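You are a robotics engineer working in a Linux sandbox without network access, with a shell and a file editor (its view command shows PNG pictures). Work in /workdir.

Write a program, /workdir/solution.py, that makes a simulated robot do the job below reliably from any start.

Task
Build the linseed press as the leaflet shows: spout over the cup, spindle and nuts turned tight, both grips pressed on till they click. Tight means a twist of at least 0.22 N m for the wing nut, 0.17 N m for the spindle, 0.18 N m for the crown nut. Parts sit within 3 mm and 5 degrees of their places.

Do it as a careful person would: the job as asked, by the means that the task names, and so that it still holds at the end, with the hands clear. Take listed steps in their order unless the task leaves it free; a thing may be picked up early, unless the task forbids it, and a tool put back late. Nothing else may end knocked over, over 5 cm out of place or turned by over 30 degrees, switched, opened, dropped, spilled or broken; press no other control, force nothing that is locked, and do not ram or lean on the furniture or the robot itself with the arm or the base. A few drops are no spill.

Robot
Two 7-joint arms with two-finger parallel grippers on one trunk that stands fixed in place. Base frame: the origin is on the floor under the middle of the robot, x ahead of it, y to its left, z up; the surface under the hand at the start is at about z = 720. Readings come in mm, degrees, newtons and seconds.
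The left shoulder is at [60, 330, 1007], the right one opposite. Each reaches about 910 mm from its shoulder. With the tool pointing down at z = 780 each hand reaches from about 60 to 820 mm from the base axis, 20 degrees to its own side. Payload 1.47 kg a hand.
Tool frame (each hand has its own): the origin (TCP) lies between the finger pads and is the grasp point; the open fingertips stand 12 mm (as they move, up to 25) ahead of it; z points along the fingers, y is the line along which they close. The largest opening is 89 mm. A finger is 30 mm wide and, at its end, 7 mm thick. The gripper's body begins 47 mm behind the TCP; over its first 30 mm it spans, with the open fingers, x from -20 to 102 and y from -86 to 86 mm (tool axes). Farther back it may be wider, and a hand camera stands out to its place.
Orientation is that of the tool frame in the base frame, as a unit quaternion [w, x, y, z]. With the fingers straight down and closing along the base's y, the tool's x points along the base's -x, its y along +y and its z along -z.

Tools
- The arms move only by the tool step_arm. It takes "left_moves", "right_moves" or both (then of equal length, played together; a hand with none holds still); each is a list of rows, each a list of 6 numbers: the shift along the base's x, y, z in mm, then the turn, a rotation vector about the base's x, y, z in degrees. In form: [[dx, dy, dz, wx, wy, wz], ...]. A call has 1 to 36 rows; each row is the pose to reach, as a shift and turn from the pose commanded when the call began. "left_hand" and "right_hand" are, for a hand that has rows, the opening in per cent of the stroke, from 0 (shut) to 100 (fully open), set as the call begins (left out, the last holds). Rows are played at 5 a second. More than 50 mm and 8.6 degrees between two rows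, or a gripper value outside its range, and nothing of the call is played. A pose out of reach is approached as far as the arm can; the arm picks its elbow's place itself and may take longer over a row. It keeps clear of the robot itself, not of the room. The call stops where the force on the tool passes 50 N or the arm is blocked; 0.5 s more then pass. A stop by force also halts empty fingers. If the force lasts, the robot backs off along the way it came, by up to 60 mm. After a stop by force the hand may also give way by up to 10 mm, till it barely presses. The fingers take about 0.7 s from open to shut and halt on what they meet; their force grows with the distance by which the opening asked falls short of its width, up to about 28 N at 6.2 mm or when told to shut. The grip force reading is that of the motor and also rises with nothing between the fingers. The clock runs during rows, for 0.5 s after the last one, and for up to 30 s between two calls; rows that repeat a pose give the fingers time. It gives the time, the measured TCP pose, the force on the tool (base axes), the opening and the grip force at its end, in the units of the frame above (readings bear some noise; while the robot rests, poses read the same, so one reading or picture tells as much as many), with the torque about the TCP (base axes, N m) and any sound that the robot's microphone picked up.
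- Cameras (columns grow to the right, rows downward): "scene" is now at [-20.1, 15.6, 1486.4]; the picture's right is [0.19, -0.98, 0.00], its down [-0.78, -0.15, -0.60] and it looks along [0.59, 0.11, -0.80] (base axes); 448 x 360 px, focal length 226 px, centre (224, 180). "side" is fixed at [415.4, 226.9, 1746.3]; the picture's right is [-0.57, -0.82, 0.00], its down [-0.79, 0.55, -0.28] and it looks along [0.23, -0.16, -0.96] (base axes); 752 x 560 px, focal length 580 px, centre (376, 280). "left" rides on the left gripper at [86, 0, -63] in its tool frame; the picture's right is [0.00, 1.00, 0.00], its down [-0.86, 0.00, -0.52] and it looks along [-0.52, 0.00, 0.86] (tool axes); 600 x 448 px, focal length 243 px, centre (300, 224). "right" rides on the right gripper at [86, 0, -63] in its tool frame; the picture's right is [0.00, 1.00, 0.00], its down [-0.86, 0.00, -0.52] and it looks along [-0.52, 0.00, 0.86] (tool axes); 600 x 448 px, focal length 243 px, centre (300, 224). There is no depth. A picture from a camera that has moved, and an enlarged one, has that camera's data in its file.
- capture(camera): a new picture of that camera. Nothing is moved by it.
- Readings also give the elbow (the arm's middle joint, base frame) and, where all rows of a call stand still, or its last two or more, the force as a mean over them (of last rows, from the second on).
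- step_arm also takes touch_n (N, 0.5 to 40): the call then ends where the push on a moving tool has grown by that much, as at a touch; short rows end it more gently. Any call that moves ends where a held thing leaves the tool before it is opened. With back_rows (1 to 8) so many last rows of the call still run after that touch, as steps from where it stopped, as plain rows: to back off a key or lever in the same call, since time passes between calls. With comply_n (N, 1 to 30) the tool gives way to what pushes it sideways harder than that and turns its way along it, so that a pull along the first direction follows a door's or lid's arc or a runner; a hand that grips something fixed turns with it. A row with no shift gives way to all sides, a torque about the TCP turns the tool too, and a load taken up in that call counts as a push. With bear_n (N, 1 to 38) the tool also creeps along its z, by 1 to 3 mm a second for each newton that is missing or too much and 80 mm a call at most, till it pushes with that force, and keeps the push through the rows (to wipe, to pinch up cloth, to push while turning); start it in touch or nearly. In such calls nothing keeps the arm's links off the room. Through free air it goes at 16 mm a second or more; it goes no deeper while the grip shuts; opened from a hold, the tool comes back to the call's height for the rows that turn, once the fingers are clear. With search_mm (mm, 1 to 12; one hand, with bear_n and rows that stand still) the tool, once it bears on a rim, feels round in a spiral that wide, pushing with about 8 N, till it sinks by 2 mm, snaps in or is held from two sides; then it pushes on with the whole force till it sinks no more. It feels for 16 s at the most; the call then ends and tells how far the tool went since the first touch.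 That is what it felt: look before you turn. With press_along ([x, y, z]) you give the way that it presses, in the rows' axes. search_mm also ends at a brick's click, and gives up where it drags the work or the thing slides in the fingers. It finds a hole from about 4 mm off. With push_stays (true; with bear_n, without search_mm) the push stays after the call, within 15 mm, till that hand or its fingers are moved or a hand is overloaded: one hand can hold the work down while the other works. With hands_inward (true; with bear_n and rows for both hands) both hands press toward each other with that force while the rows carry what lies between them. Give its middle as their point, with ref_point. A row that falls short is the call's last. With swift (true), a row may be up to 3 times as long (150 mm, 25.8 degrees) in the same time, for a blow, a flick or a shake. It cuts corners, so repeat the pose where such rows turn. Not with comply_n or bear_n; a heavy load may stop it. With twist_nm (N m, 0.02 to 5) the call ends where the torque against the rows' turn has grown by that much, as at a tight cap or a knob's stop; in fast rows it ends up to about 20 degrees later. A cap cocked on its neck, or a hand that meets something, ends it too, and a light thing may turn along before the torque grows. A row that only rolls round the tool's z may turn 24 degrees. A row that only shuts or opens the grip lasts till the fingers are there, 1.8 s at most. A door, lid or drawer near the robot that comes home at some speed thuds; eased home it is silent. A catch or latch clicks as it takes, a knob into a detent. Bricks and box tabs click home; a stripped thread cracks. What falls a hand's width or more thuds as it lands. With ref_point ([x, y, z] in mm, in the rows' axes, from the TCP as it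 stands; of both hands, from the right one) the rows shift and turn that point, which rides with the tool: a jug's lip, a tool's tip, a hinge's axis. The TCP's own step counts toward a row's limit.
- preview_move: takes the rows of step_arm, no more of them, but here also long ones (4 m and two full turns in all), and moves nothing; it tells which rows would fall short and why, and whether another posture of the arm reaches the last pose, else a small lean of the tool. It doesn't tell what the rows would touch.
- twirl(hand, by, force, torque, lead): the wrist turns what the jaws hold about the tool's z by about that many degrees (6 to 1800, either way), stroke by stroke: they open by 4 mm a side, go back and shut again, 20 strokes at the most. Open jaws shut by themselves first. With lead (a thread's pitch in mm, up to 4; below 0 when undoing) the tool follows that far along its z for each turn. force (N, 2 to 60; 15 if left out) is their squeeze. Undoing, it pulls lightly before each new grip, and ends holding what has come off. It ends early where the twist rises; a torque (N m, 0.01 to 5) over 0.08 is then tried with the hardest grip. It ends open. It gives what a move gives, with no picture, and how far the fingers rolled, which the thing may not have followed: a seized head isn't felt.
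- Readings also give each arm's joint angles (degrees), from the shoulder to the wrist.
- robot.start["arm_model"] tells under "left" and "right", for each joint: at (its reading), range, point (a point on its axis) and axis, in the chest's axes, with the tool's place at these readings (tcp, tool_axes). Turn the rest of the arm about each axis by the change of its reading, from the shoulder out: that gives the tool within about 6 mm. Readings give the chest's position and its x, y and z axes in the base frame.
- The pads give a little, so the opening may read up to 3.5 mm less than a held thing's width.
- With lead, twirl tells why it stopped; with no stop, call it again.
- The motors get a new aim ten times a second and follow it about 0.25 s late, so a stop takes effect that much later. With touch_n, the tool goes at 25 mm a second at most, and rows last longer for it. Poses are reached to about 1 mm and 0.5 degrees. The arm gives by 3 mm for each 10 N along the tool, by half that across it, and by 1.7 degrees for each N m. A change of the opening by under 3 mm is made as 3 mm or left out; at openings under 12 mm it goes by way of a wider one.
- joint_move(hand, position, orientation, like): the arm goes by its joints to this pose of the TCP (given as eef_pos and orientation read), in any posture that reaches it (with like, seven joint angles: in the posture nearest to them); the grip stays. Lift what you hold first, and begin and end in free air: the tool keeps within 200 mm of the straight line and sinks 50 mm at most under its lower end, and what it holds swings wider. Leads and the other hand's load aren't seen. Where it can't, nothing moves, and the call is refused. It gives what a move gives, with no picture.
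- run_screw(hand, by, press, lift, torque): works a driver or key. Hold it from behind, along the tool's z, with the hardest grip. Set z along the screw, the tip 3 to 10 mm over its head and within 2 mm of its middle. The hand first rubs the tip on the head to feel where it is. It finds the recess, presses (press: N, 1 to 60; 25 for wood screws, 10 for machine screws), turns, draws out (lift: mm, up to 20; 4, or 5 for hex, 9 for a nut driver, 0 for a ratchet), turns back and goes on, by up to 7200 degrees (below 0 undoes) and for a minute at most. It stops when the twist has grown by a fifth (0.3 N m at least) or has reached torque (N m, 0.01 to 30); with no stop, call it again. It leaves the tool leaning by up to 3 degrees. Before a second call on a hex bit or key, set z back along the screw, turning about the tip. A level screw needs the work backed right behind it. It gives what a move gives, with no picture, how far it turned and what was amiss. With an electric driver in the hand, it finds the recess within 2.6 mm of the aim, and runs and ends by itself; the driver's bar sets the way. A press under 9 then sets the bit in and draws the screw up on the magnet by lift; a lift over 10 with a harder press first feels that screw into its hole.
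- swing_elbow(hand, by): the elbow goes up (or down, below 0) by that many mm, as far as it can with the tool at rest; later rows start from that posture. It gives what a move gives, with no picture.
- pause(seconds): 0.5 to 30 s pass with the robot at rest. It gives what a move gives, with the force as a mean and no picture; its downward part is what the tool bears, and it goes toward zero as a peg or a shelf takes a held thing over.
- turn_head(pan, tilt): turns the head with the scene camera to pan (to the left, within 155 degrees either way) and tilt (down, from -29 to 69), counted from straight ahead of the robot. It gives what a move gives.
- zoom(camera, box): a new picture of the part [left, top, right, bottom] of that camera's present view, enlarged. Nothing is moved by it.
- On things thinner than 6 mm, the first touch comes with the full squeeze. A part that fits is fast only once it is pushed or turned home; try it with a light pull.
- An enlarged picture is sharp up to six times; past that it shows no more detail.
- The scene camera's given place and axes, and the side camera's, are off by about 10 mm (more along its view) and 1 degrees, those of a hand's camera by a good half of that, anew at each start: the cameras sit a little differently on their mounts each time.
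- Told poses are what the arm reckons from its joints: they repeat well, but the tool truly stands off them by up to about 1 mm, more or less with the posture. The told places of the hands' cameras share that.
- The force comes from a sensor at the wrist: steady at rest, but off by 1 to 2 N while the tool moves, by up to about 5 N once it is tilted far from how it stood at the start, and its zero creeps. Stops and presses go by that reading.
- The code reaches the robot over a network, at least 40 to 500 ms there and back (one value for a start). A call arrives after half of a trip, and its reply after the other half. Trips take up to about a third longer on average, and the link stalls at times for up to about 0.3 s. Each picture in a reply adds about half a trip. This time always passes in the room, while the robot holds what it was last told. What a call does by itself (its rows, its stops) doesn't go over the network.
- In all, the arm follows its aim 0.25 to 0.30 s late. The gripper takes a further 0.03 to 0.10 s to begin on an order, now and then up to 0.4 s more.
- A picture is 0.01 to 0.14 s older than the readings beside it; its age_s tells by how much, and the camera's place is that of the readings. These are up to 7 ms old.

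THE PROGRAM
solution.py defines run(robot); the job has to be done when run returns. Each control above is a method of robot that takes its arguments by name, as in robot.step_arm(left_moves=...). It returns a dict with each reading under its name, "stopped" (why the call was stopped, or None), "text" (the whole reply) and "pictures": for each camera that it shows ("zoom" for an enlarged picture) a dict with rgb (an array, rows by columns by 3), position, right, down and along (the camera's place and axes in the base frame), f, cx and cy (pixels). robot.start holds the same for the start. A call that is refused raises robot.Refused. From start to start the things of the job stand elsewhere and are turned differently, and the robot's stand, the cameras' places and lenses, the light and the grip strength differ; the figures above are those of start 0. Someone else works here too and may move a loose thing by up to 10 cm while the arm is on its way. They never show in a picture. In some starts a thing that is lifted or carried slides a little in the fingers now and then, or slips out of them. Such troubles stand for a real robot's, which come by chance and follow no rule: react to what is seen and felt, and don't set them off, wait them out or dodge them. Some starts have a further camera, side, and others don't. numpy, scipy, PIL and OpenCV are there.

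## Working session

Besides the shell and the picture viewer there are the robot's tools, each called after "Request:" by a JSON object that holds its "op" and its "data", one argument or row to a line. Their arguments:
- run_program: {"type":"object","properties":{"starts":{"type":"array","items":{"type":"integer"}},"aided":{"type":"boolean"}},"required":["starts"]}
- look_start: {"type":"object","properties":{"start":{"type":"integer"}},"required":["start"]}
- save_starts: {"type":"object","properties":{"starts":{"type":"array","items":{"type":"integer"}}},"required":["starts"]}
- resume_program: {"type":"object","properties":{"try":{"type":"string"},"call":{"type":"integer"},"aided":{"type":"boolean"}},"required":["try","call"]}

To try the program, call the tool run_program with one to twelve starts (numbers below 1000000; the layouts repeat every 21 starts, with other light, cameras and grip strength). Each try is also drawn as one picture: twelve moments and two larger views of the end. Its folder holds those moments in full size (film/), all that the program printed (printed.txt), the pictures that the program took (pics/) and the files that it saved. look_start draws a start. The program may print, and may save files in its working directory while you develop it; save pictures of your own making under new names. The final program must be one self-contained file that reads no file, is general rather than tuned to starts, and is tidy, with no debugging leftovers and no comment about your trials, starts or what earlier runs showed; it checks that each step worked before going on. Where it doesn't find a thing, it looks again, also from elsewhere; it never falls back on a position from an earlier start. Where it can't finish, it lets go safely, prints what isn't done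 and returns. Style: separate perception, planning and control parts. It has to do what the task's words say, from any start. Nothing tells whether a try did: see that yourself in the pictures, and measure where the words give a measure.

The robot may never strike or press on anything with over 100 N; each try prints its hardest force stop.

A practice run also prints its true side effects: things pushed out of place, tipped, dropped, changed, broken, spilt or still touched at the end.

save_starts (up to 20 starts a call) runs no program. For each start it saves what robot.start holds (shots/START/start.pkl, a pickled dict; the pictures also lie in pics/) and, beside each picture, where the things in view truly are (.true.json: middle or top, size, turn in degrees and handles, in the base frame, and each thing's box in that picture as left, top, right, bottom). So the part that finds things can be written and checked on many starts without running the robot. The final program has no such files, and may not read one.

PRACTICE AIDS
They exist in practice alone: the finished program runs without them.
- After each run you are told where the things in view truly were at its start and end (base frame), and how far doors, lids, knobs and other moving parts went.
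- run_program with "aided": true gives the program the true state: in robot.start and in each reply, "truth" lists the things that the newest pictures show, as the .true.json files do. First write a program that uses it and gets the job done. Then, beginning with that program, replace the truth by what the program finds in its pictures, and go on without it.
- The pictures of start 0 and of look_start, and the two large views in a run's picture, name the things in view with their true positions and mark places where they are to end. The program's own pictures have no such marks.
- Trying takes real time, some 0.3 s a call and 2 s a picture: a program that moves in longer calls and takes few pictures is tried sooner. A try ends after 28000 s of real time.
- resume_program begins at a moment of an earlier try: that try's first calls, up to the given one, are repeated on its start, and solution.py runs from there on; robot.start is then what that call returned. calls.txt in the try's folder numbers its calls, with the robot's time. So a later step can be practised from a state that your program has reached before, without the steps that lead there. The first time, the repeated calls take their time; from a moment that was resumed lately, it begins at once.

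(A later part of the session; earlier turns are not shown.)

```bash
cd /workdir; cat src/k_hands.py
```

```text
# =============================================================================
# Control: looking, taking, carrying and setting down
# =============================================================================

SURVEY_SHIFTS = ((0, 0), (-50, 70), (-25, -45))


def station(x, y, z=TABLE + 450):
    """The tool pose from which the camera at that point looks down on the table, clear of the fingers."""
    axes = turn(z=180) @ DOWN @ turn(y=18)
    return frame(np.array([x, y, z]) - apply(axes, CAMERA_MOUNT[:3, 3]), axes)


def way_out(tool):
    """The steepest way up that keeps to the plane of the pads."""
    return unit(Z - tool[2, 1] * tool[:3, 1])


class Load:
    """A part between the fingers of an arm, and the plan for it."""

    def __init__(self, arm, thing, plan, in_hand):
        self.arm, self.thing, self.in_hand = arm, thing, in_hand
        self.grasp, self.target, self.opening = plan.grasp, plan.target, plan.release_opening
        self.tries = 0

    @property
    def pose(self):
        return self.arm.pose @ self.in_hand

    @property
    def blocker(self):
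        return self.thing.kind.shape, self.pose

    def tool_for(self, pose, period):
        """The tool pose that gives the part this pose, with as little turning as the period allows."""
        now = self.arm.aim @ self.in_hand
        if period:
            pose = min(alike(period, pose), key=lambda other: distance(other, now)[1])
        else:
            pose = frame(pose[:3, 3], rotation(swing(now[:3, 2], pose[:3, 2])) @ now[:3, :3])
        return pose @ inverse(self.in_hand)

    def aim_at(self, site, terrain):
        """Plans anew for the part as it is held now. Tells whether it can go to the site so."""
        self.grasp = Grasp(inverse(self.in_hand), self.grasp.width)
        (cost,), (self.target,), (self.opening,) = site.rate(self.arm.chain, [self.grasp], terrain, np.array([99.0]))
        return np.isfinite(cost)


class Hands:
    """Both arms at work on the scene. One of them works at a time."""

    def __init__(self, robot):
        self.link = Link(robot)
        self.arms = {side: Arm(self.link, side) for side in ("left", "right")}
        self.chains = {side: arm.chain for side, arm in self.arms.items()}
        self.arm = self.arms["left"]
        self.scene = Scene()
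        self.load = None
        self.surveys = 0

    def watch(self, stopped):
        """Raises where a move has lost its load, or should have been free and was stopped."""
        load = self.load
        if load and (load.arm.width < load.grasp.width - 6 or "left the tool" in self.link.readings["text"]):
            load.thing.pose, self.load = load.pose, None
            self.scene.lose(load.thing)
            raise Slip(f"the {load.thing.kind.name} slipped out of the fingers")
        if stopped:
            raise Trouble(stopped)

    def router(self, arm, opening=None):
        load = apply(self.load.in_hand, self.load.thing.kind.shape.surface[::5]) if self.load else np.zeros((0, 3))
        return Router(arm.chain, self.scene.terrain(), arm.width if self.load or not opening else opening, load)

    def come_over(self, arm, goal):
        """Goes to where the way on to the goal is straight."""
        router = self.router(arm)
        ends = router.route(arm.aim, goal)
        if ends:
            (first, _), (last, angles) = ends
            if distance(arm.aim, first)[0] > 3:
                self.watch(arm.move(first))
            return self.watch(arm.swing(last, angles))
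        first, last = router.top_of(arm.aim), router.top_of(goal)
        postures = router.detour(first, last)
        if postures is None:
            raise Trouble("there is no free way")
        self.watch(arm.move(first))
        for pose, angles in zip([*arm.chain.forward(postures)[0][:-1], last], postures):
            self.watch(arm.swing(pose, angles))

    def travel(self, arm, goal, openings=()):
        """Goes to a pose, with the first of the openings that the fingers have ample room for there, or the last."""
        terrain = self.scene.terrain()
        suited = [opening for opening in openings
                  if opening == openings[-1] or hand_clear(goal[None], (opening,), terrain, 1)[0]]
        if suited and suited[0] < arm.width - 3:
            self.watch(arm.move(self.router(arm).top_of(arm.aim)))
            arm.open_to(suited[0])
        with arm.trying(goal):
            self.come_over(arm, goal)
            self.watch(arm.move(goal, 25, settle=2))
        if suited and suited[0] > arm.width + 3:
            arm.open_to(suited[0])

    def park(self, arm):
        rest = station(400, 480 * np.sign(arm.chain.shoulder[1]))
        if distance(arm.aim, rest)[0] > 30:
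            self.come_over(arm, rest)

    def use(self, side):
        """The arm of that side, with the other one out of its way."""
        for arm in self.arms.values():
            if arm.side != side:
                self.park(arm)
        self.arm = self.arms[side]
        return self.arm

    def back_off(self):
        """Gets the working hand clear after a trouble: with its load if that comes along, else open."""
        arm, load = self.arm, self.load
        if load:
            points = apply(load.pose, load.thing.kind.shape.surface[::10])
            stopped = arm.rise(max(HOVER - self.scene.terrain().room(points, 1.5).min(), 0), 5, touch_n=15)
            self.watch(None)
            if not stopped or norm(arm.force) < 8:
                return
            load.thing.pose, self.load = load.pose, None
            self.scene.lose(load.thing)
        arm.open_to(min(arm.width + 14, STROKE))
        arm.rise(35, 10)

    def survey(self, **terms):
        """Looks the whole table over, each time from a little elsewhere, and takes stock. Gives sharp views."""
        sharp, whole, (ahead, aside) = [], [], SURVEY_SHIFTS[self.surveys % len(SURVEY_SHIFTS)]
        self.surveys += 1
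        for arm in self.arms.values():
            if self.scene.base:
                self.park(arm)
                arm.open_to(STROKE)
            else:
                arm.rise(max(TABLE + 360 - arm.pose[2, 3], 0))
        for x in (750, 440):
            for arm in self.arms.values():
                self.watch(arm.swing_to(station(x + ahead, (240 + aside) * np.sign(arm.chain.shoulder[1]))))
                if not self.scene.base and x == 750 and arm.eye.calibrate() < 0.55 and self.surveys < 3:
                    raise Trouble("the fingers are not clearly seen")
                sharp.append(arm.eye.wide())
                whole.append(arm.eye.whole())
        self.scene.take_stock(sharp, **terms)
        self.scene.unknown = np.minimum(self.scene.unknown, unknown_heights(whole, self.scene.things))
        return sharp

    def glance(self, spot, except_for):
        """Looks over the table round a spot, if a camera gets there, and takes stock. Gives sharp views."""
        views = []
        with contextlib.suppress(OutOfSight):
            views.append(self.look_from(np.append(spot[:2], TABLE), (380, 440)).wide())
            self.scene.take_stock(views, except_for)
        return views

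    def look_from(self, spot, ranges, other_than=None, subject=None):
        """Brings a camera to where it sees a spot freely, from another side than a view did. Gives that eye."""
        poses, ways = viewpoints(spot, ranges)
        cameras = poses[:, :3, 3] + poses[:, :3, :3] @ CAMERA_MOUNT[:3, 3]
        costs = 0.04 * arccos(-ways[:, 2]) + 0.008 * np.linalg.norm(cameras - spot, axis=1)
        if other_than:
            costs += 0.3 * np.maximum(40 - arccos(ways @ unit(spot - other_than.eye)), 0)
        options = []
        for arm in [self.load.arm] if self.load else self.arms.values():
            lengths = np.linalg.norm(poses[:, :3, 3] - arm.aim[:3, 3], axis=1)
            totals = costs + self.router(arm, STROKE).rate(poses) + 0.003 * lengths
            options += [(totals[k], k, arm.side) for k in np.argsort(totals)[:40] if np.isfinite(totals[k])]
        if not options:
            raise OutOfSight("no camera gets a view of that spot")
        patch = spot + [(0, 0, 8), (12, 0, 8), (-12, 0, 8), (0, 12, 8), (0, -12, 8)]
        near = [(shape, inverse(pose)) for shape, pose in self.scene.blockers(subject)
                if norm((pose[:3, 3] - spot)[:2]) < 200]

        def cost(option):
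            hidden = [shape.hides(apply(back, patch), apply(back, cameras[option[1]])) for shape, back in near]
            return option[0] + 6 * np.any([np.zeros(len(patch)), *hidden], axis=0).mean()

        _, k, side = min(options, key=cost)
        arm = self.use(side)
        self.travel(arm, poses[k], () if self.load else (STROKE,))
        return arm.eye

    def two_views(self, spot, radius, subject=None):
        """Close views of all within the radius of a spot, from two sides."""
        views = []
        for _ in range(2):
            eye = self.look_from(spot, (170 + radius, 250 + radius), views[0] if views else None, subject)
            views.append(eye.close_up(spot[None], radius, self.scene.blockers(subject)))
        return views

    def examine(self, kind, spot, guesses=(), subject=None):
        """The part of that kind that lies in whatever way on the surface at a spot, or None."""
        try:
            views = self.two_views(spot + 8 * Z, kind.shape.radius + 25, subject)
        except OutOfSight:
            return None
        fit = identify(views, kind, spot, guesses)
        return fit and Thing(kind, fit.pose, fit.score, studied=True)

    def search(self, lost):
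        """Seeks a part: round where it was, then all over the table. Gives it, unless taking stock has found it."""
        scene, kind, doubtful = self.scene, lost.kind, []
        count, earlier = scene.missing().get(kind, 0), len(lost.dead_ends)
        for look in (functools.partial(self.glance, lost.middle), self.survey):
            views = look(except_for=kind)
            if scene.missing().get(kind, 0) < max(count, 1):
                return None
            fresh = [spot for spot in scene.hints(views, lost)
                     if all(norm(spot - other) > 15 for other in lost.dead_ends[earlier:])]
            for spot in fresh[:3]:
                lost.dead_ends.append(spot)
                thing = self.examine(kind, spot)
                if thing and thing.convincing:
                    return thing
                if thing and not scene.is_cluttered(thing.middle):
                    doubtful.append(thing)
        if not doubtful:
            raise Trouble(f"the {kind.name} is nowhere to be seen")
        return max(doubtful, key=lambda thing: thing.score)

    def seek(self, lost):
        """Looks for a lost part where it last rested, if it left the hand near there, and then elsewhere."""
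        points = apply(lost.rested, lost.kind.shape.surface)
        spot = np.append(apply(lost.rested, lost.kind.shape.middle)[:2], points[:, 2].min())
        if norm((lost.middle - spot)[:2]) < 40:
            thing = self.examine(lost.kind, spot, [lost.rested])
            if thing and thing.convincing:
                return thing
        return self.search(lost)

    def find_press(self):
        """Seeks the base round where it was."""
        scene, base = self.scene, self.scene.base
        eye = self.look_from(base.pose[:3, 3] + 20 * Z, (420, 480), subject=base)
        held = [self.load.blocker] if self.load else []
        poses = [turned_about(base.pose, base.middle, angle * Z) for angle in range(-48, 49, 4)]
        fit = locate(eye.whole(held), BASE.shape, poses, 130, (4, 4, 0.7, 0, 0, 3), keep=6)
        elsewhere = fit.evidence > 10 and max(distance(fit.pose, base.pose)) > 7
        if elsewhere:
            scene.move_base(fit.pose)
        if not scene.look_at_press(eye, held, trust=1 if elsewhere else 0.5):
            raise Trouble("the base is nowhere to be seen")

    def plan(self, thing, target):
        terrain = self.scene.terrain(thing)
        return plan_transfer(thing.kind, picking_site(thing, terrain), target, terrain, self.chains)

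    def staging_plan(self, thing, without=(), righting=False):
        """A way to lay a part where it is easier to take, were some other things not there."""
        terrain = self.scene.terrain(thing, *without)
        site = staging_site(thing, terrain, righting)
        return plan_transfer(thing.kind, picking_site(thing, terrain), site, terrain, self.chains)

    def grip(self, arm, goal, plan, kind):
        """Comes down over a part, in the plane of the pads, and shuts the fingers on it."""
        self.watch(arm.move(moved(goal, 40 * way_out(goal)), 15, opening=plan.pick_opening))
        if arm.move(goal, 5, settle=1, touch_n=5) and arm.pose[2, 3] > goal[2, 3] + 1.5:
            raise Trouble(f"the fingers met something beside the {kind.name}")
        held = arm.pinch(plan.grasp.width) if kind.soft else arm.shut_on(plan.grasp.width)
        if not held:
            raise Trouble(f"the {kind.name} is not properly between the fingers")

    def take(self, thing, plan):
        """Looks at the thing from over it, grips it as planned and lifts it."""
        scene, grasp, before = self.scene, plan.grasp, thing.pose
        arm, rise = self.use(plan.side), picking_site(thing, scene.terrain(thing)).rise
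        self.travel(arm, shift(z=rise) @ plan.source @ grasp.pose, (STROKE, plan.pick_opening))
        if not scene.look_at(arm.eye, thing):
            scene.lose(thing)
            raise Trouble(f"the {thing.kind.name} is not where it was")
        if max(distance(before, thing.pose)) > 9:
            raise Trouble(f"the {thing.kind.name} has moved")
        source = thing.pose @ inverse(before) @ plan.source
        scene.lose(thing)
        with arm.trying(source @ grasp.pose):
            self.grip(arm, source @ grasp.pose, plan, thing.kind)
        scene.lost.remove(thing)
        thing.score = 1.0
        in_hand = inverse(arm.pose) @ source
        self.load = Load(arm, thing, plan, moved(in_hand, (inverse(grasp.pose) - in_hand)[1, 3] * Y))
        self.watch(arm.rise(rise, 10))

    def carry_over(self, pose):
        """Carries the load, low over the table as far as may be, to where it can come straight down to a pose."""
        arm, goal = self.arm, pose @ inverse(self.load.in_hand)
        foot = self.router(arm).foot(arm.aim, goal)
        if foot is not None:
            with arm.trying(foot):
                self.come_over(arm, foot)
        with arm.trying(goal):
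            self.come_over(arm, goal)

    def look_in_hand(self):
        """Follows the load as it slides in the fingers."""
        load, arm = self.load, self.arm
        view = arm.eye.close_up(apply(load.pose, load.thing.kind.shape.surface[::20]), 8, self.scene.blockers())
        fit = sight_in_hand(view, load.thing.kind, arm.pose, load.in_hand)
        if fit.sure or (fit.score > 0.46 and fit.points > 250):
            load.in_hand = inverse(arm.pose) @ fit.pose

    def let_go(self, rise):
        load, self.load = self.load, None
        self.arm.open_to(load.opening)
        self.arm.move(moved(self.arm.aim, rise * way_out(self.arm.aim)), 15, settle=1)

    def set_down(self):
        """Sets the load on the table as planned."""
        load, arm = self.load, self.arm
        thing, pose = load.thing, load.target
        self.travel(arm, shift(z=25) @ pose @ inverse(load.in_hand))
        self.look_in_hand()
        goal = load.tool_for(pose, thing.kind.period)
        self.watch(arm.move(shift(z=10) @ goal, 10))
        arm.move(shift(z=-3) @ goal, 1.5, touch_n=3)
        self.watch(None)
        self.let_go(45)
        thing.rest_at(thing.kind.settled(pose))
        thing.studied, thing.shifts = False, thing.shifts + 1
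        self.scene.add(thing)

    def put_aside(self):
        """Frees the hand of its load: onto a bare spot, or else back to where it lay."""
        load, terrain = self.load, self.scene.terrain()
        if not load.aim_at(staging_site(load.thing, terrain), terrain):
            load.target, load.opening = load.thing.rested, load.grasp.opening(RELEASE_GAPS[-1])
        self.set_down()

    def move_aside(self, thing, righting=False):
        """Lays a part where it is easier to take. Tells whether there is a way to."""
        plan = self.staging_plan(thing, righting=righting)
        if plan:
            self.take(thing, plan)
            self.set_down()
        return bool(plan)

    def haul(self, thing, plan):
        """Draws a thing over the table as planned. Where it ends has to be seen anew."""
        scene, arm, middle = self.scene, self.use(plan.side), thing.middle
        rise = max(40, thing.points[:, 2].max() - plan.pose[2, 3] + 35)
        self.travel(arm, shift(z=rise) @ plan.pose, (plan.opening,))
        if thing is not scene.base and not scene.look_at(arm.eye, thing):
            return
        goal = moved(plan.pose, (thing.middle - middle) * (1, 1, 0))
        arm.move(shift(z=8) @ goal, 5, touch_n=5)
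        arm.move(goal, 1.5, settle=1, touch_n=5)
        if arm.pose[2, 3] < goal[2, 3] + 4 and not plan.opening:
            arm.move(moved(arm.aim, plan.way), 5, settle=1, touch_n=12)
        elif arm.pose[2, 3] < goal[2, 3] + 4:
            if arm.shut_slowly():
                arm.move(moved(arm.aim, plan.way + Z), 5, settle=1)
            arm.open_to(min(arm.width + 14, plan.opening))
        thing.rest_at(moved(thing.pose, (arm.pose - goal)[:3, 3] * (1, 1, 0)))
        arm.chain.shunned.append(goal)
        arm.rise(rise, 10)

    def draw_near(self, thing):
        """Drags or rakes a part that no hand can lift as it lies. Tells whether there is a way to."""
        plan = drag(thing, self.scene.terrain, self.chains) or rake(thing, self.scene.terrain, self.chains)
        if plan:
            self.haul(thing, plan)
            self.scene.lose(thing)
            found = self.seek(thing)
            self.scene.lost.remove(thing)
            if found:
                self.scene.add(found)
        return bool(plan)
```

```bash
cd /workdir; cat src/l_fitter.py src/m_job.py
```

```text
# =============================================================================
# Control: fitting a part to the press
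# =============================================================================

FIRMEST_PUSH = 45.0  # N


class Fitter:
    """Puts parts in, screws or presses them home, and checks that they sit."""

    def __init__(self, hands):
        self.hands, self.scene = hands, hands.scene
        self.presses = collections.Counter()

    def read_turn(self, step):
        """Finds how the guide of this step stands turned."""
        carrier, shape = step.carrier(self.scene), step.turned
        views = self.hands.two_views(apply(carrier.pose, shape.middle), shape.radius + 8, carrier)
        poses = [carrier.pose @ turn(z=angle) for angle in range(0, 180, 4)]
        fits = [refine_in_all(views, shape, rough.pose, (1, 1, 1, 0, 0, 5))
                for view in views for rough in sweep(view, shape, poses, 2.5, keep=4)]
        if not fits:
            raise Trouble(f"the {carrier.kind.name} is not clearly seen")
        fit = max(fits, key=lambda fit: fit.score)
        carrier.rest_at(frame(carrier.pose[:3, 3], fit.pose))

    def line_up(self, step):
        """Looks at the held part and its guide. Gives the pose that the part is to have."""
        hands, scene, load = self.hands, self.scene, self.hands.load
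        hands.look_in_hand()
        length, angle = distance(load.in_hand, inverse(load.grasp.pose))
        if length > 5 or angle > 8:
            raise Trouble(f"the {step.kind.name} has slid in the fingers")
        guide = step.guide_pose(scene)
        view = hands.arm.eye.close_up(apply(guide, step.guide.surface[::20]), 5,
                                      scene.blockers(step.carrier(scene)) + [load.blocker])
        turning = {BASE.shape: 1.5, RODS: 0.6, BAR.shape: 1.5}.get(step.guide, 0)
        fit = follow(view, step.guide, guide, 5, (1.5, 1.5, 0.4, 0, 0, turning))
        if fit.sure and step.guide is BASE.shape:
            scene.move_base(fit.pose)
        if fit.sure:
            return fit.pose @ step.seat
        if fit.points > 60 and fit.score < 0.45 and not load.tries:
            hands.find_press()
            raise Trouble(f"the place for the {step.kind.name} is not clearly seen")
        return guide @ step.seat

    def lower(self, step, seat):
        """Lowers the held part into its seat, feeling for the way in. Tells whether it has got there."""
        hands, arm, load = self.hands, self.hands.arm, self.hands.load
        goal = load.tool_for(seat, step.period)
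        floor = step.short if step.drops else -4

        def left():
            return load.pose[2, 3] - seat[2, 3] - step.short

        def sink_to(level, stride):
            stopped = arm.move(shift(z=level) @ goal, stride, touch_n=4)
            hands.watch(None)
            return stopped

        hands.watch(arm.move(shift(z=step.entry + 5) @ goal, 5, settle=2))
        stopped = sink_to(max(step.entry - 8, floor), 1.5)
        if not stopped and step.entry - 8 > step.short + 12:
            stopped = sink_to(step.short + 6, 5)
        if not stopped and step.entry - 8 > floor:
            stopped = sink_to(floor, 1.5)
        before = np.inf
        while stopped and 2.5 < left() < before - 20:
            before = left()
            arm.play(np.zeros((2, 6)), bear_n=6 if step.kind.soft else 8, search_mm=3, press_along=[0, 0, -1])
            hands.watch(None)
        most = np.clip(step.entry - step.short - 1.2, 3, 5)
        if not -6 < left() < most:
            hands.look_in_hand()
        return -6 < left() < most

    def inward(self, pose, most):
        """The level way from a pose towards the middle of the base, cut to a length."""
        way = (self.scene.base.pose - pose)[:3, 3] * (1, 1, 0)
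        return way * min(1, most / max(norm(way), 0.1))

    def centre(self, hanging):
        """Eases the held part off its seat, till the force is as it was hanging, and centres the cage on the base.

        Circles that close in on the middle take up the play between the parts under it.
        """
        hands, arm, load = self.hands, self.hands.arm, self.hands.load
        for _ in range(5):
            arm.rise(0.8, settle=1)
            if arm.force[2] < hanging + 1.5:
                break
        hands.look_in_hand()
        way, rows = self.inward(load.pose, 5), np.zeros((34, 6))
        for k, row in enumerate(rows, 1):
            row[:3] = way * min(k / 6, 1) + 2 * np.clip(min(k / 6, (32 - k) / 18), 0, 1) * heading(30 * k)
        arm.play(rows, touch_n=7)
        hands.watch(None)
        if norm(self.inward(load.pose, 3)) > 0.7:
            arm.move(moved(arm.aim, self.inward(load.pose, 3)), 0.5, settle=1, touch_n=4)

    def insert(self, step):
        """Brings the load onto its guide. A part with a thread stays in the fingers if they can turn it so."""
        hands, scene, arm, load = self.hands, self.scene, self.hands.arm, self.hands.load
        hover, before = shift(z=step.entry + HOVER) @ load.target, scene.base.pose
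        hands.carry_over(hover)
        if not scene.look_at_press(arm.eye, [load.blocker]):
            hands.find_press()
            raise Trouble("the base has moved")
        hands.watch(arm.move(scene.base.pose @ inverse(before) @ hover @ inverse(load.in_hand), 25, settle=2))
        seat = self.line_up(step)
        if step.kind is PUCK:
            seat = moved(seat, self.inward(seat, 0.7))
        clicks, hanging = hands.link.clicks, arm.force[2]
        there = self.lower(step, seat)
        clicked = step.snaps and hands.link.clicks > clicks
        if not (clicked or there):
            raise Trouble(f"the {step.kind.name} does not go into its place")
        if step.kind in (RING, PISTON) and not step.drops:
            self.centre(hanging)
            seat = frame(load.pose[:3, 3], seat)
        thing, held = load.thing, load.grasp.pose
        level = step.seat_pose(scene)[2, 3] + (0 if step.drops or clicked else step.short)
        thing.rest_at(frame((*seat[:2, 3], level), turn(z=yaw(load.pose if step.thread else seat))))
        on_axis = lean(held) > 176 and norm(held[:2, 3]) < 1.5
        if step.thread and on_axis and load.grasp.width == step.kind.holds[0].width:
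            hands.load = None
        else:
            hands.let_go(40)
        scene.built.append(thing)
        return clicked or not (step.thread or step.snaps)

    def reach_for(self, thing, poses, opening, costs=0.0):
        """Brings the fingers, so far open, over a part of the press and looks. Gives the best of the tool poses."""
        hands, scene, top = self.hands, self.scene, thing.kind.shape.high[2] * Z
        costs = {side: costs + 2 * (arm is not hands.arm) for side, arm in hands.arms.items()}
        found = best_reach(poses, costs, opening, scene.terrain(thing), hands.chains, ((0, 0, 35),))
        if not found:
            raise Trouble(f"no hand can get over the {thing.kind.name}")
        arm, goal = hands.use(found[0]), poses[found[1]]
        hands.travel(arm, shift(z=35) @ goal, (opening,))
        view = arm.eye.close_up(thing.points[::20], 10, scene.blockers(thing))
        fit = follow(view, thing.kind.shape, thing.pose, 6, (2, 2, 1.5, 1.5, 1.5, 5 * bool(thing.kind.period)))
        return moved(goal, apply(fit.pose, top) - apply(thing.pose, top)) if fit.sure else goal

    def new_grip(self, thread, centre):
        """Opens the fingers, turns them back round the part, and shuts them upright with the TCP at centre."""
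        hands, arm = self.hands, self.hands.arm
        arm.open_to(thread.opening)
        hands.watch(arm.roll(-thread.stroke if thread.stroke == 180 else arm.roll_left - thread.stroke))
        arm.aim = arm.pose
        hands.watch(arm.move(frame(centre, rotation(swing(arm.aim[:3, 2], -Z)) @ arm.aim[:3, :3]), settle=1))
        arm.open_to(0)

    def tighten(self, thread):
        """Turns on in small steps while the twist rises. Tells the twist that two readings bore out."""
        arm, twists = self.hands.arm, [0.0]
        while len(twists) < 22 and min(twists[-2:]) < thread.aim and (len(twists) < 8 or max(twists) > 0.14):
            self.hands.watch(arm.roll(3))
            twists.append(arm.twist)
        return sorted(twists)[-2]

    def screw(self, step):
        """Turns the part down its thread, stroke by stroke, until it is tight."""
        hands, thing, thread, hold = self.hands, self.scene.built[-1], step.thread, step.kind.holds[0]
        if not -4.5 < hands.arm.width - hold.width < 2:
            foot = apply(thing.pose, (hold.span[0] + 1.5) * Z)
            poses = fingertips_at(foot, hold.width, yaw(thing.pose) + np.array(hold.turns))
            goal = self.reach_for(thing, poses, thread.opening)
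            hands.arm.move(goal, 5, settle=1, touch_n=5)
            hands.arm.open_to(0)
        arm, travel = hands.arm, thing.pose[2, 3] - step.seat_pose(self.scene)[2, 3]
        top, turned, twist = arm.pose[2, 3], 0.0, 0.0
        while twist < 1.25 * thread.enough and turned * thread.pitch < 360 * (travel + 4):
            if not -4.5 < arm.width - hold.width < 6:
                raise Trouble(f"the {step.kind.name} is not properly between the fingers")
            stroke, before = max(arm.roll_left, 10), arm.roll_left
            sink = np.clip(arm.aim[2, 3] - top + travel, 0, thread.pitch * stroke / 360)
            stopped = arm.roll(stroke, stride=14, twist_nm=0.2, **(dict(sink=sink) if turned else dict(bear_n=3)))
            turned += max(before - arm.roll_left, 20)
            centre = np.append(arm.pose[:2, 3], top - min(turned * thread.pitch / 360, travel))
            if stopped and arm.roll_left < 70:
                self.new_grip(thread, centre)
            if stopped:
                twist = max(twist, self.tighten(thread))
            if twist < 1.25 * thread.enough and arm.roll_left < 110:
                self.new_grip(thread, centre)
        if twist < 1.1 * thread.enough:
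            raise Trouble(f"the {step.kind.name} does not come tight")
        print(f"The {step.kind.name} is tight at {twist:.2f} N m.")
        thing.rest_at(frame(step.seat_pose(self.scene)[:3, 3], turn(z=yaw(arm.pose))))
        arm.open_to(thread.opening + 10)
        arm.rise(40, settle=1)

    def press(self, step):
        """Presses the part down its pin with the shut fingertips until it clicks."""
        hands, thing = self.hands, self.scene.built[-1]
        leans, angles = (0, 15, -15, 30), range(0, 360, 30)
        poses = fingertips_at(apply(thing.pose, thing.kind.shape.high[2] * Z), 0, angles, leans)
        goal = self.reach_for(thing, poses, 0, 0.2 * np.abs(np.repeat(leans, len(angles))))
        arm, clicks = hands.arm, hands.link.clicks
        hands.watch(arm.move(shift(z=8) @ goal, 10))
        unloaded = arm.force
        arm.move(shift(z=-8) @ goal, 1.5, touch_n=4)
        while hands.link.clicks == clicks and arm.pose[2, 3] > goal[2, 3] - 9:
            push = arm.force - unloaded
            if push[2] > FIRMEST_PUSH or arm.move(moved(arm.aim, (*0.4 * push[:2], -2.5)), settle=1):
                break
        arm.move(shift(z=35) @ goal, 10)
        arm.open_to(50)
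        self.presses[step] += 1
        if hands.link.clicks == clicks and self.presses[step] < 3:
            raise Trouble(f"the {step.kind.name} has not clicked")
        if hands.link.clicks == clicks:
            print(f"No click was heard from a {step.kind.name}.")
        thing.rest_at(step.seat_pose(self.scene))

    def check(self, step):
        """Makes sure that the part sits in its place, with a look from the hand and more looks if need be."""
        hands, scene, thing, kind = self.hands, self.scene, self.scene.built[-1], step.kind
        view = hands.arm.eye.close_up(thing.points[::20], 10, scene.blockers(thing))
        turns = range(-30, 31, 10) if step.thread and kind.period else (0,)
        fit = follow(view, kind.shape, thing.pose, 5, (2, 2, 2, 1.5, 1.5, 4 * bool(kind.period)), turns)
        height = step.height_of(fit.pose, scene)
        if fit.sure and height is not None and abs(height - 1.5) < 4:
            return
        guesses = [thing.pose, fit.pose, shift(z=step.short or 4) @ thing.pose]
        seen = hands.examine(kind, thing.pose[:3, 3], guesses, subject=thing)
        height = seen and step.height_of(seen.pose, scene)
        if not ((fit.score > 0.35 and not seen) or (height is not None and abs(height - 1.5) < 4)):
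            raise Trouble(f"the {kind.name} does not sit in its place")


# =============================================================================
# Control: the job
# =============================================================================

ATTEMPTS = 9  # for each step
HAULS = 7  # for each step
PLAIN_SCORE = 0.62  # from here on a part is plain to see
SETBACKS = (Trouble, ValueError, IndexError, cv2.error)  # the last three come of pictures with nothing to fit to


class Job:
    """Goes through the leaflet step by step, and looks and tries again after any trouble."""

    def __init__(self, robot):
        self.hands = Hands(robot)
        self.scene = self.hands.scene
        self.fitter = Fitter(self.hands)
        self.shifts_left = collections.Counter({kind: 4 for kind in KINDS})
        self.hauls = collections.Counter()
        self.done = 0

    def persist(self, action, *arguments):
        """Does something, and after a setback backs off and does it anew."""
        for attempt in range(ATTEMPTS):
            try:
                if attempt:
                    self.hands.back_off()
                return action(*arguments)
            except SETBACKS as setback:
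                if attempt == ATTEMPTS - 1:
                    raise Trouble(setback) from setback
                print(f"Trying again: {setback}.")

    def find_lost(self, step):
        """Seeks what has slipped or is gone. The part for this step may be on its guide."""
        hands, scene = self.hands, self.scene
        while scene.lost and not hands.load:
            lost, seat, thing = scene.lost[0], step.seat_pose(scene), None
            kind = lost.kind
            if kind is step.kind and norm((lost.middle - seat[:3, 3])[:2]) < 25:
                guesses = [shift(z=height) @ seat @ turn(z=angle) for height in {0, step.short / 2, step.short}
                           for angle in range(0, kind.period if step.thread and kind.period else 1, 15)]
                thing = hands.examine(kind, seat[:3, 3], guesses)
            thing = thing or hands.seek(lost)
            scene.lost.pop(0)
            height = thing and step.height_of(thing.pose, scene)
            if kind is step.kind and height is not None and -4 < height < (0 if step.drops else step.short) + 5.5:
                thing.rest_at(frame(seat[:3, 3] + max(height - 1, 0) * Z * bool(step.thread or step.snaps),
                                    turn(z=yaw(thing.pose if step.thread else seat))))
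                scene.built.append(thing)
            elif thing:
                scene.add(thing)

    def free(self, things):
        """Does something to make one of these parts easier to take. Tells whether there was anything to do."""
        hands, scene = self.hands, self.scene
        tipped = [thing for thing in things if thing.shifts and lean(thing.pose) > thing.kind.staged[0] + 15]
        things = [thing for thing in things if thing.shifts < 4]
        if any(hands.move_aside(thing, righting=True) for thing in tipped) or any(map(hands.move_aside, things)):
            return True
        for thing in things:
            others = sorted((other for other in scene.loose if other is not thing and other.kind.holds),
                            key=lambda other: norm(other.middle - thing.middle) - other.kind.shape.radius)
            if hands.staging_plan(thing, others):
                needless = []
                for other in reversed(others[:6]):
                    rest = [some for some in others if some is not other and some not in needless]
                    needless += [other] * bool(hands.staging_plan(thing, rest))
                if any(hands.move_aside(other) for other in others[:6] if other not in needless):
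                    return True
        self.hauls[self.done] += 1
        return self.hauls[self.done] <= HAULS and any(map(hands.draw_near, things))

    def fetch(self, step):
        """Gets a part for this step into a hand, with a grasp that suits its seat."""
        hands, scene = self.hands, self.scene
        for turn_number in range(5):
            things = [thing for thing in scene.loose if thing.kind is step.kind]
            if not things and not scene.lost:
                scene.lost.append(Thing(step.kind, scene.base.pose @ shift(0, 100), score=0.0))
            if scene.lost:
                raise Trouble(f"the {step.kind.name} has to be sought")
            plans = [(hands.plan(thing, step.site(scene)), thing) for thing in things]
            plan, thing = min(plans, key=lambda entry: entry[0].cost if entry[0] else np.inf)
            easy = plan and (turn_number or plan.cost < 23 + 0.05 * lean(thing.pose))
            if easy or (plan and not hands.move_aside(thing)):
                return hands.take(thing, plan)
            if not plan and not self.free(things):
                hands.survey()
                for thing in [thing for thing in scene.loose if thing.kind is step.kind and not thing.studied]:
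                    scene.lose(thing)
                break
        raise Trouble(f"there is no way to take the {step.kind.name}")

    def attempt(self, step):
        hands, scene, fitter = self.hands, self.scene, self.fitter
        load, home = hands.load, False
        if load:
            load.tries += 1
            if load.thing.kind is not step.kind or load.tries > 2 or not load.aim_at(step.site(scene), scene.terrain()):
                hands.put_aside()
        self.find_lost(step)
        if len(scene.built) == self.done:
            if not hands.load:
                self.make_room()
                if step.turned:
                    fitter.read_turn(step)
                self.fetch(step)
            home = fitter.insert(step)
        try:
            if step.thread:
                fitter.screw(step)
            elif step.snaps and not home:
                fitter.press(step)
            fitter.check(step)
        except Trouble:
            scene.lose(scene.built[-1])
            raise

    def do(self, step):
        self.persist(self.attempt, step)
        self.done += 1
        for chain in self.hands.chains.values():
            chain.shunned.clear()

    def prepare(self):
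        """Takes stock of the kit. What is not plain to see at first gets a second look before it is believed."""
        views = self.hands.survey(least=PLAIN_SCORE)
        if self.scene.missing():
            self.scene.take_stock(views + self.hands.survey(least=PLAIN_SCORE))
        if not self.scene.base:
            raise Trouble("the base is nowhere to be seen")

    def draw_base_near(self):
        """Draws the base a little nearer if a rod stands out of reach, past no loose part."""
        hands, scene = self.hands, self.scene
        if hands.load:
            hands.put_aside()
        self.find_lost(STEPS[0])
        plan = base_haul(scene, hands.chains)
        if plan:
            swept = Terrain(scene.unknown, [scene.base.points + share * plan.way for share in (0.5, 1)])
            for thing in [thing for thing in scene.loose if swept.room(thing.points[::10] + 14 * Z, 12).min() < 0]:
                if thing.kind.holds:
                    hands.move_aside(thing)
            hands.haul(scene.base, plan)
            hands.find_press()

    def make_room(self):
        """Moves the parts that the press would hem in, as far as they can be got at by now."""
        things = hemmed_in(self.scene, self.hands.chains, [kind for kind in KINDS if self.shifts_left[kind] > 0])
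        self.shifts_left = collections.Counter({thing.kind: self.shifts_left[thing.kind] for thing in things})
        for thing in things:
            self.shifts_left[thing.kind] -= self.hands.move_aside(thing) or self.hands.draw_near(thing)

    def look_over(self):
        """Looks at the finished press from two sides, and names the parts that are in sight but not in their places."""
        scene = self.scene
        views = self.hands.two_views(scene.base.pose[:3, 3] + 120 * Z, 170, scene.base)
        amiss = [thing.kind.name for thing in scene.built if (scene.score_in(views, thing) or 1) < 0.35]
        print("Not seen in place at the end: " + ", ".join(amiss) if amiss else "The press is built.")

    def clear_off(self):
        """Lets go safely of anything held and takes both hands away."""
        hands = self.hands
        if hands.load:
            hands.put_aside()
        hands.park(hands.arm)
        for arm in hands.arms.values():
            hands.park(arm)

    def run(self):
        try:
            if not self.scene.base:
                self.persist(self.prepare)
            if not self.done:
                self.persist(self.draw_base_near)
            for step in STEPS[self.done:]:
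                self.do(step)
            self.persist(self.look_over)
        except Trouble as trouble:
            left = ", ".join(step.kind.name for step in STEPS[self.done:])
            print(f"Stopped because {trouble}. Not fitted: {left or 'nothing'}.")
            with contextlib.suppress(*SETBACKS):
                self.hands.back_off()
        try:
            self.persist(self.clear_off)
        except Trouble as trouble:
            print(f"The hands could not be taken away because {trouble}.")


def run(robot):
    Job(robot).run()
```

```bash
cd /workdir; cat src/g_grasps.py
```

```text
# =============================================================================
# Planning: grasps that suit a part both where it lies and where it is to go
# =============================================================================

TILTS = (0, 10, 20, 30, 45, 60, 75, 90, 98, 105, 120, 135, 150, 165, 180)  # of the fingers against the part's axis
PICK_GAPS = (8.0, 3.5)  # mm between each finger and the part on the way in
RELEASE_GAPS = (6.0, 3.0)
LEAN_COST = 0.07  # per degree that the tool leans


class Grasp:
    """A tool pose in a part's frame. overhang leads from where the pads press to the part's middle."""

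    def __init__(self, pose, width, cost=0.0, overhang=np.zeros(3)):
        self.pose, self.width, self.cost, self.overhang = pose, width, cost, overhang

    def opening(self, gap):
        return min(self.width + 2 * gap, STROKE)


def fits_in_hand(points, width):
    """Whether a part with these points in the tool frame touches the pads only."""
    x, y, z = np.abs(points[:, 0]), np.abs(points[:, 1]), points[:, 2]
    on_fingers = (x < 18) & (z < fingertip(width) + 1) & (y > width / 2 + 0.3)
    on_palm = (x < 105) & (y < 55) & (z < -42)
    return not np.any(on_fingers | on_palm)


@functools.cache
def grasps(kind, hold, tilt):
    """The ways to close the pads on a hold with the fingers tilted that far from pointing down its axis."""
    flip = turn(y=180 * (tilt > 90))
    tilt = min(tilt, 180 - tilt)
    tip, (bottom, top) = fingertip(hold.width), sorted(flip[2, 2] * np.array(hold.span))
    line = np.column_stack([np.zeros((40, 2)), np.linspace(bottom, top, 40)])
    points = thinned(kind.shape.surface, 2.5)
    found = []
    for signed in {tilt, -tilt}:
        axes = turn(y=signed) @ DOWN
        ends = apply(axes, [(x, 0, z) for x in (-TIP_X, TIP_X) for z in (tip - TIP_RADIUS, tip - 36)])
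        ahead = -np.sign(signed) or 1
        beyonds = (9, 12, 15.8, 22, 3.7 + 23.2 * np.cos(np.radians(tilt))) if tilt else (15.8,)
        for lowest, beyond in itertools.product(np.arange(bottom - 7, top - 2.9, 2), beyonds):
            sideways = ahead * (beyond - TIP_RADIUS - (ahead * ends[:, 0]).max())
            pose = moved(axes, (sideways, 0, lowest + TIP_RADIUS - ends[:, 2].min()))
            x, _, z = apply(inverse(pose), line).T
            on_pad = (np.abs(x) < PAD_HALF - 1.5) & (z < tip - PAD_SETBACK) & (z > tip - PAD_LENGTH)
            length = on_pad.mean() * (top - bottom)
            if length < min(3.5, 0.5 * (top - bottom)):
                continue
            depth = tip - z[on_pad].min()
            cost = (hold.cost + 4 * (1 - min(length / min(top - bottom, 18), 1)) + 0.08 * abs(x[on_pad].mean())
                    + 0.5 * max(min(12, top - bottom + 3) - depth, 0) + 0.02 * depth)
            for angle in hold.turns if kind.period else (0,):
                place = hold.place @ turn(z=angle) @ shift(y=hold.wall) @ flip
                grasp = Grasp(place @ pose, hold.width, cost, kind.shape.middle - apply(place, line[on_pad].mean(0)))
                if fits_in_hand(apply(inverse(grasp.pose), points), hold.width):
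                    found.append(grasp)
    return found


def alike(period, pose):
    """All poses in which a part with that period is the same as in this one."""
    return [pose @ turn(z=angle) for angle in range(0, 360, period or 15)]


class Site:
    """One end of a transfer: the poses that the part may have there, and the rise from which the hand comes down.

    steepest limits the lean of the tool, and slant the sine of the angle by which the closing line is off level.
    short is how far over its pose the part may be let go.
    """

    def __init__(self, poses, rise, gaps, costs=0.0, steepest=76.0, slant=0.55, short=0.0):
        self.poses, self.rise, self.gaps = np.array(poses), rise, gaps
        self.steepest, self.slant, self.short = steepest, slant, short
        self.costs = np.broadcast_to(costs, len(self.poses))

    def rate(self, chain, candidates, terrain, budgets):
        """For each grasp: its least cost here, the part's pose for that, and how far the fingers may open."""
        tools = self.poses[None] @ np.array([grasp.pose for grasp in candidates])[:, None]
        tools[..., 2, 3] += self.short
        leans = arccos(-tools[..., 2, 2])
        slants = np.abs(tools[..., 2, 1])
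        overhangs = np.einsum("pab,gb->gpa", self.poses[:, :2, :3], np.array([grasp.overhang for grasp in candidates]))
        costs = self.costs + LEAN_COST * leans + 25 * slants + 0.07 * np.linalg.norm(overhangs, axis=2)
        costs[(leans > self.steepest) | (slants > self.slant) | (costs > budgets[:, None])] = np.inf
        width, (wide, narrow) = candidates[0].width, map(candidates[0].opening, self.gaps)

        def add(rating):
            left = costs < budgets[:, None]
            costs[~left] = np.inf
            if left.any():
                costs[left] += rating(tools[left])

        def reach(poses):
            angles, strain = chain.solve(poses)
            return np.where(chain.links_clear(angles, terrain), strain / 2, np.inf)

        def crowding(poses):
            rating = np.where(hand_clear(poses, (width, narrow), terrain), 2.5, np.inf)
            rating[rating == 2.5] -= 1.5 * hand_clear(poses[rating == 2.5], (width, narrow), terrain, 1)
            rating[rating == 1.0] -= hand_clear(poses[rating == 1.0], (width, wide), terrain, 1)
            return rating

        finger = FINGER_CLOUD[::9] + np.float32([0, width / 2, fingertip(width)])
        add(lambda poses: np.where(terrain.clear(poses, finger, FINGER_MARGINS[0]), 0, np.inf))
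        add(reach)
        add(lambda poses: reach(shift(z=self.rise) @ poses))
        add(crowding)
        rows, best = np.arange(len(candidates)), costs.argmin(1)
        roomy = np.isfinite(costs[rows, best])
        roomy[roomy] = hand_clear(tools[rows, best][roomy], (width, wide), terrain)
        return costs[rows, best], self.poses[best], np.where(roomy, wide, narrow)


Transfer = collections.namedtuple("Transfer", "cost side grasp source pick_opening target release_opening")


def plan_transfer(kind, source, target, terrain, chains, budget=60.0, handles=()):
    """The cheapest way for one hand to take the part from one site to the other, or None."""
    best, holds = None, [*kind.holds, *handles]
    leans = {hold: [np.unique(np.round([lean(pose @ hold.place) for pose in site.poses[::5]]))
                    for site in (source, target)] for hold in holds}

    def least_cost(tilt, hold):
        off = [np.abs(tilt - angles).min() for angles in leans[hold]]
        return hold.cost + LEAN_COST * sum(off) if off[0] <= source.steepest and off[1] <= target.steepest else np.inf

    for tilt, hold, side in sorted(itertools.product(TILTS, holds, chains), key=lambda way: least_cost(*way[:2])):
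        if least_cost(tilt, hold) >= budget:
            break
        candidates = grasps(kind, hold, tilt)
        costs = np.array([grasp.cost for grasp in candidates])
        ends = []
        for site in (source, target):
            keep = np.flatnonzero(costs < budget)
            candidates, costs, ends = [candidates[k] for k in keep], costs[keep], [values[keep] for values in ends]
            if candidates:
                more, *end = site.rate(chains[side], candidates, terrain, budget - costs)
                costs, ends = costs + more, ends + end
        if candidates and costs.min() < budget:
            k = costs.argmin()
            budget = costs[k]
            best = Transfer(budget, side, candidates[k], *(values[k] for values in ends))
    return best


def picking_site(thing, terrain):
    """Where a part lies, and how far it has to rise to come clear of a peg or rod that it may be on."""
    kind, points = thing.kind, thing.points[::10]
    poses = alike(kind.period, thing.pose)
    if kind.two_ended and lean(thing.pose) > 30:
        poses += alike(kind.period, thing.pose @ shift(z=kind.shape.high[2]) @ turn(x=180))
    return Site(poses, max(55.0, 30 - terrain.room(points, 1.5).min()), PICK_GAPS)


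def staging_site(thing, terrain, righting=False):
    """Bare spots in easy reach of both hands, with poses that lean no more than the part does, or (righting) less."""
    kind = thing.kind
    bare = cv2.distanceTransform((terrain.coarse < TABLE + 1).astype(np.uint8), cv2.DIST_L2, 5) * COARSE
    spots = np.mgrid[340:640:15, -300:301:15].reshape(2, -1).T.astype(float)
    room = bare[terrain.cells(spots, COARSE)] - kind.shape.radius
    away = np.linalg.norm(spots - thing.middle[:2], axis=1)
    costs = (0.08 * np.maximum(70 - room, 0) + 0.012 * np.linalg.norm((spots - (480, 0)) * (1, 0.7), axis=1)
             + 0.004 * away + np.where((room < 12) | (away < 60), np.inf, 0))
    rests = [rest for rest in kind.staged if rest < lean(thing.pose) + (-15 if righting else 20)] or kind.staged[:1]
    poses, pose_costs = [], []
    for _ in range(4):
        best = costs.argmin()
        for rest in rests:
            for angle in range(0, 360 if rest else kind.period or 1, 30):
                pose = kind.resting(*spots[best], angle, rest)
                variants = alike(kind.period, pose)
                poses += variants
                pose_costs += [costs[best] + 0.15 * rest + 3 * pose[0, 2] * (rest > 45)] * len(variants)
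        costs[np.linalg.norm(spots - spots[best], axis=1) < 90] = np.inf
    return Site(poses, 30, RELEASE_GAPS, np.array(pose_costs), slant=0.66)


def fingertips_at(point, opening, angles, leans=(0,)):
    """Tool poses that bring the lowest part of the fingertips to a point."""
    poses = []
    for tilt, angle in itertools.product(leans, angles):
        axes = turn(z=angle) @ turn(y=tilt) @ DOWN
        corner = apply(axes, (-TIP_X * np.sign(tilt), 0, fingertip(opening) - TIP_RADIUS))
        poses.append(moved(axes, point + TIP_RADIUS * Z - corner))
    return np.array(poses)


def best_reach(poses, costs, opening, terrain, chains, ways=((0, 0, 40),)):
    """The side and the index of the cheapest pose that a hand can take, and can go on from by each of the ways.

    None if there is no such pose.
    """
    options = []
    for side, chain in chains.items():
        totals = np.zeros(len(poses)) + (costs[side] if isinstance(costs, dict) else costs)
        for way in ((0, 0, 0), *ways):
            left = np.isfinite(totals)
            if left.any():
                ends = poses[left]
                ends[:, :3, 3] += np.broadcast_to(way, (len(poses), 3))[left]
                angles, strain = chain.solve(ends)
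                clear = np.isfinite(strain) & chain.links_clear(angles, terrain)
                clear[clear] = hand_clear(ends[clear], (opening,), terrain)
                totals[left] += np.where(clear, strain, np.inf)
        options.append((totals.min(), side, int(totals.argmin())))
    return min(options)[1:] if np.isfinite(min(options)[0]) else None


# The hand comes down to pose at that opening, shuts, and goes by way over the table.
Haul = collections.namedtuple("Haul", "side pose opening way")


def free_run(thing, direction, terrain, longest=110):
    """The way that a thing can slide in a direction with some room all round it."""
    points = thing.points[::10] + 14 * Z
    free = [terrain.room(points + length * direction, 12).min() > 0 for length in range(20, longest + 1, 10)]
    return 10 * (free + [False]).index(False) * direction


def drag(thing, terrain, chains):
    """A haul in which the fingers shut on a part and draw it nearer. Shutting turns a long part that lies askew."""
    kind, whole, others = thing.kind, terrain(), terrain(thing)
    lies_long = kind.period == 180 or 60 < lean(thing.pose) < 120
    for skew in (0, 12, -12, 24, -24, 36, -36, 48, -48) if lies_long else (0,):
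        turned = Thing(kind, turned_about(thing.pose, thing.middle, skew * Z))
        site = picking_site(turned, others)
        plan = (others.room(turned.points[::10] + 4 * Z, BODY_MARGINS[0] / 2).min() > 0
                and plan_transfer(kind, site, site, others, chains, handles=kind.handles))
        if not plan:
            continue
        pose, chain = plan.source @ plan.grasp.pose, {plan.side: chains[plan.side]}
        lever = norm((apply(pose, 12 * Z) - thing.middle)[:2])
        opening = plan.pick_opening if not skew else STROKE if hand_clear(pose[None], (STROKE,), whole)[0] else 65
        if lever * np.radians(abs(skew)) > 13 or (skew and not hand_clear(pose[None], (opening,), whole)[0]):
            continue
        outward = bearing(thing.middle - chains[plan.side].shoulder)
        runs = sorted((free_run(turned, -heading(outward + aside), others) for aside in (0, -25, 25)), key=norm)
        for way in (runs[-1], runs[-1] / 2, np.zeros(3)):
            stops = way / 2, way, way + 40 * Z
            if (skew or way.any()) and best_reach(pose[None], 0, plan.release_opening, others, chain, stops):
                return Haul(plan.side, pose, opening, way)
    return None


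def rake(thing, terrain, chains):
    """A haul in which the shut fingertips hook behind an edge of a part and draw it nearer."""
    whole, others, (fingers, body) = terrain(), terrain(thing), hand_clouds(0)
    alone = Terrain(np.full(others.coarse.shape, TABLE + 1, np.float32), [thing.points])
    reach = np.arange(-thing.kind.shape.radius - 10, thing.kind.shape.radius + 10, 4)
    spots = np.array([(*thing.middle[:2] + offset, TABLE) for offset in itertools.product(reach, reach)])
    spots = spots[alone.room(spots + 16 * Z, 14) < 0]
    poses, ways, costs = [], [], []
    for chain, aside in itertools.product(chains.values(), (0, -25, 25)):
        outward = bearing(thing.middle - chain.shoulder) + aside
        run = free_run(thing, -heading(outward), others)
        for tip in fingertips_at(np.zeros(3), 0, (outward + 180,), (0, 15, 30, 45, 55, 64)) if run.any() else ():
            points = spots[:, None] + apply(tip, fingers)
            offsets = [np.zeros(3), *(9 * unit(run) + wide * heading(outward + 90) for wide in (-9, 0, 9))]
            here, *back = (-alone.room(points + offset, FINGER_MARGINS[0]).min(1) for offset in offsets)
            for spot, height, steps in zip(spots, here + 0.2, np.transpose(back - here)):
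                for way in (run, run / 2) if steps[1] > 4 else ():
                    poses.append(moved(tip, spot + height * Z))
                    ways.append(way)
                    lever = abs(np.cross(spot - thing.middle, unit(way))[2])
                    costs.append(0.1 * (lever + height - norm(way)) - np.clip(steps.min(), 0, 9) + 0.04 * abs(aside))
    if not poses:
        return None
    poses, ways = np.array(poses), np.array(ways)
    costs = np.where(whole.clear(poses, body, BODY_MARGINS[0]), costs, np.inf)
    found = best_reach(poses, costs, 0, others, chains, ((0, 0, 40), ways / 3, ways * 2 / 3, ways))
    return Haul(found[0], poses[found[1]], 0, ways[found[1]]) if found else None
```

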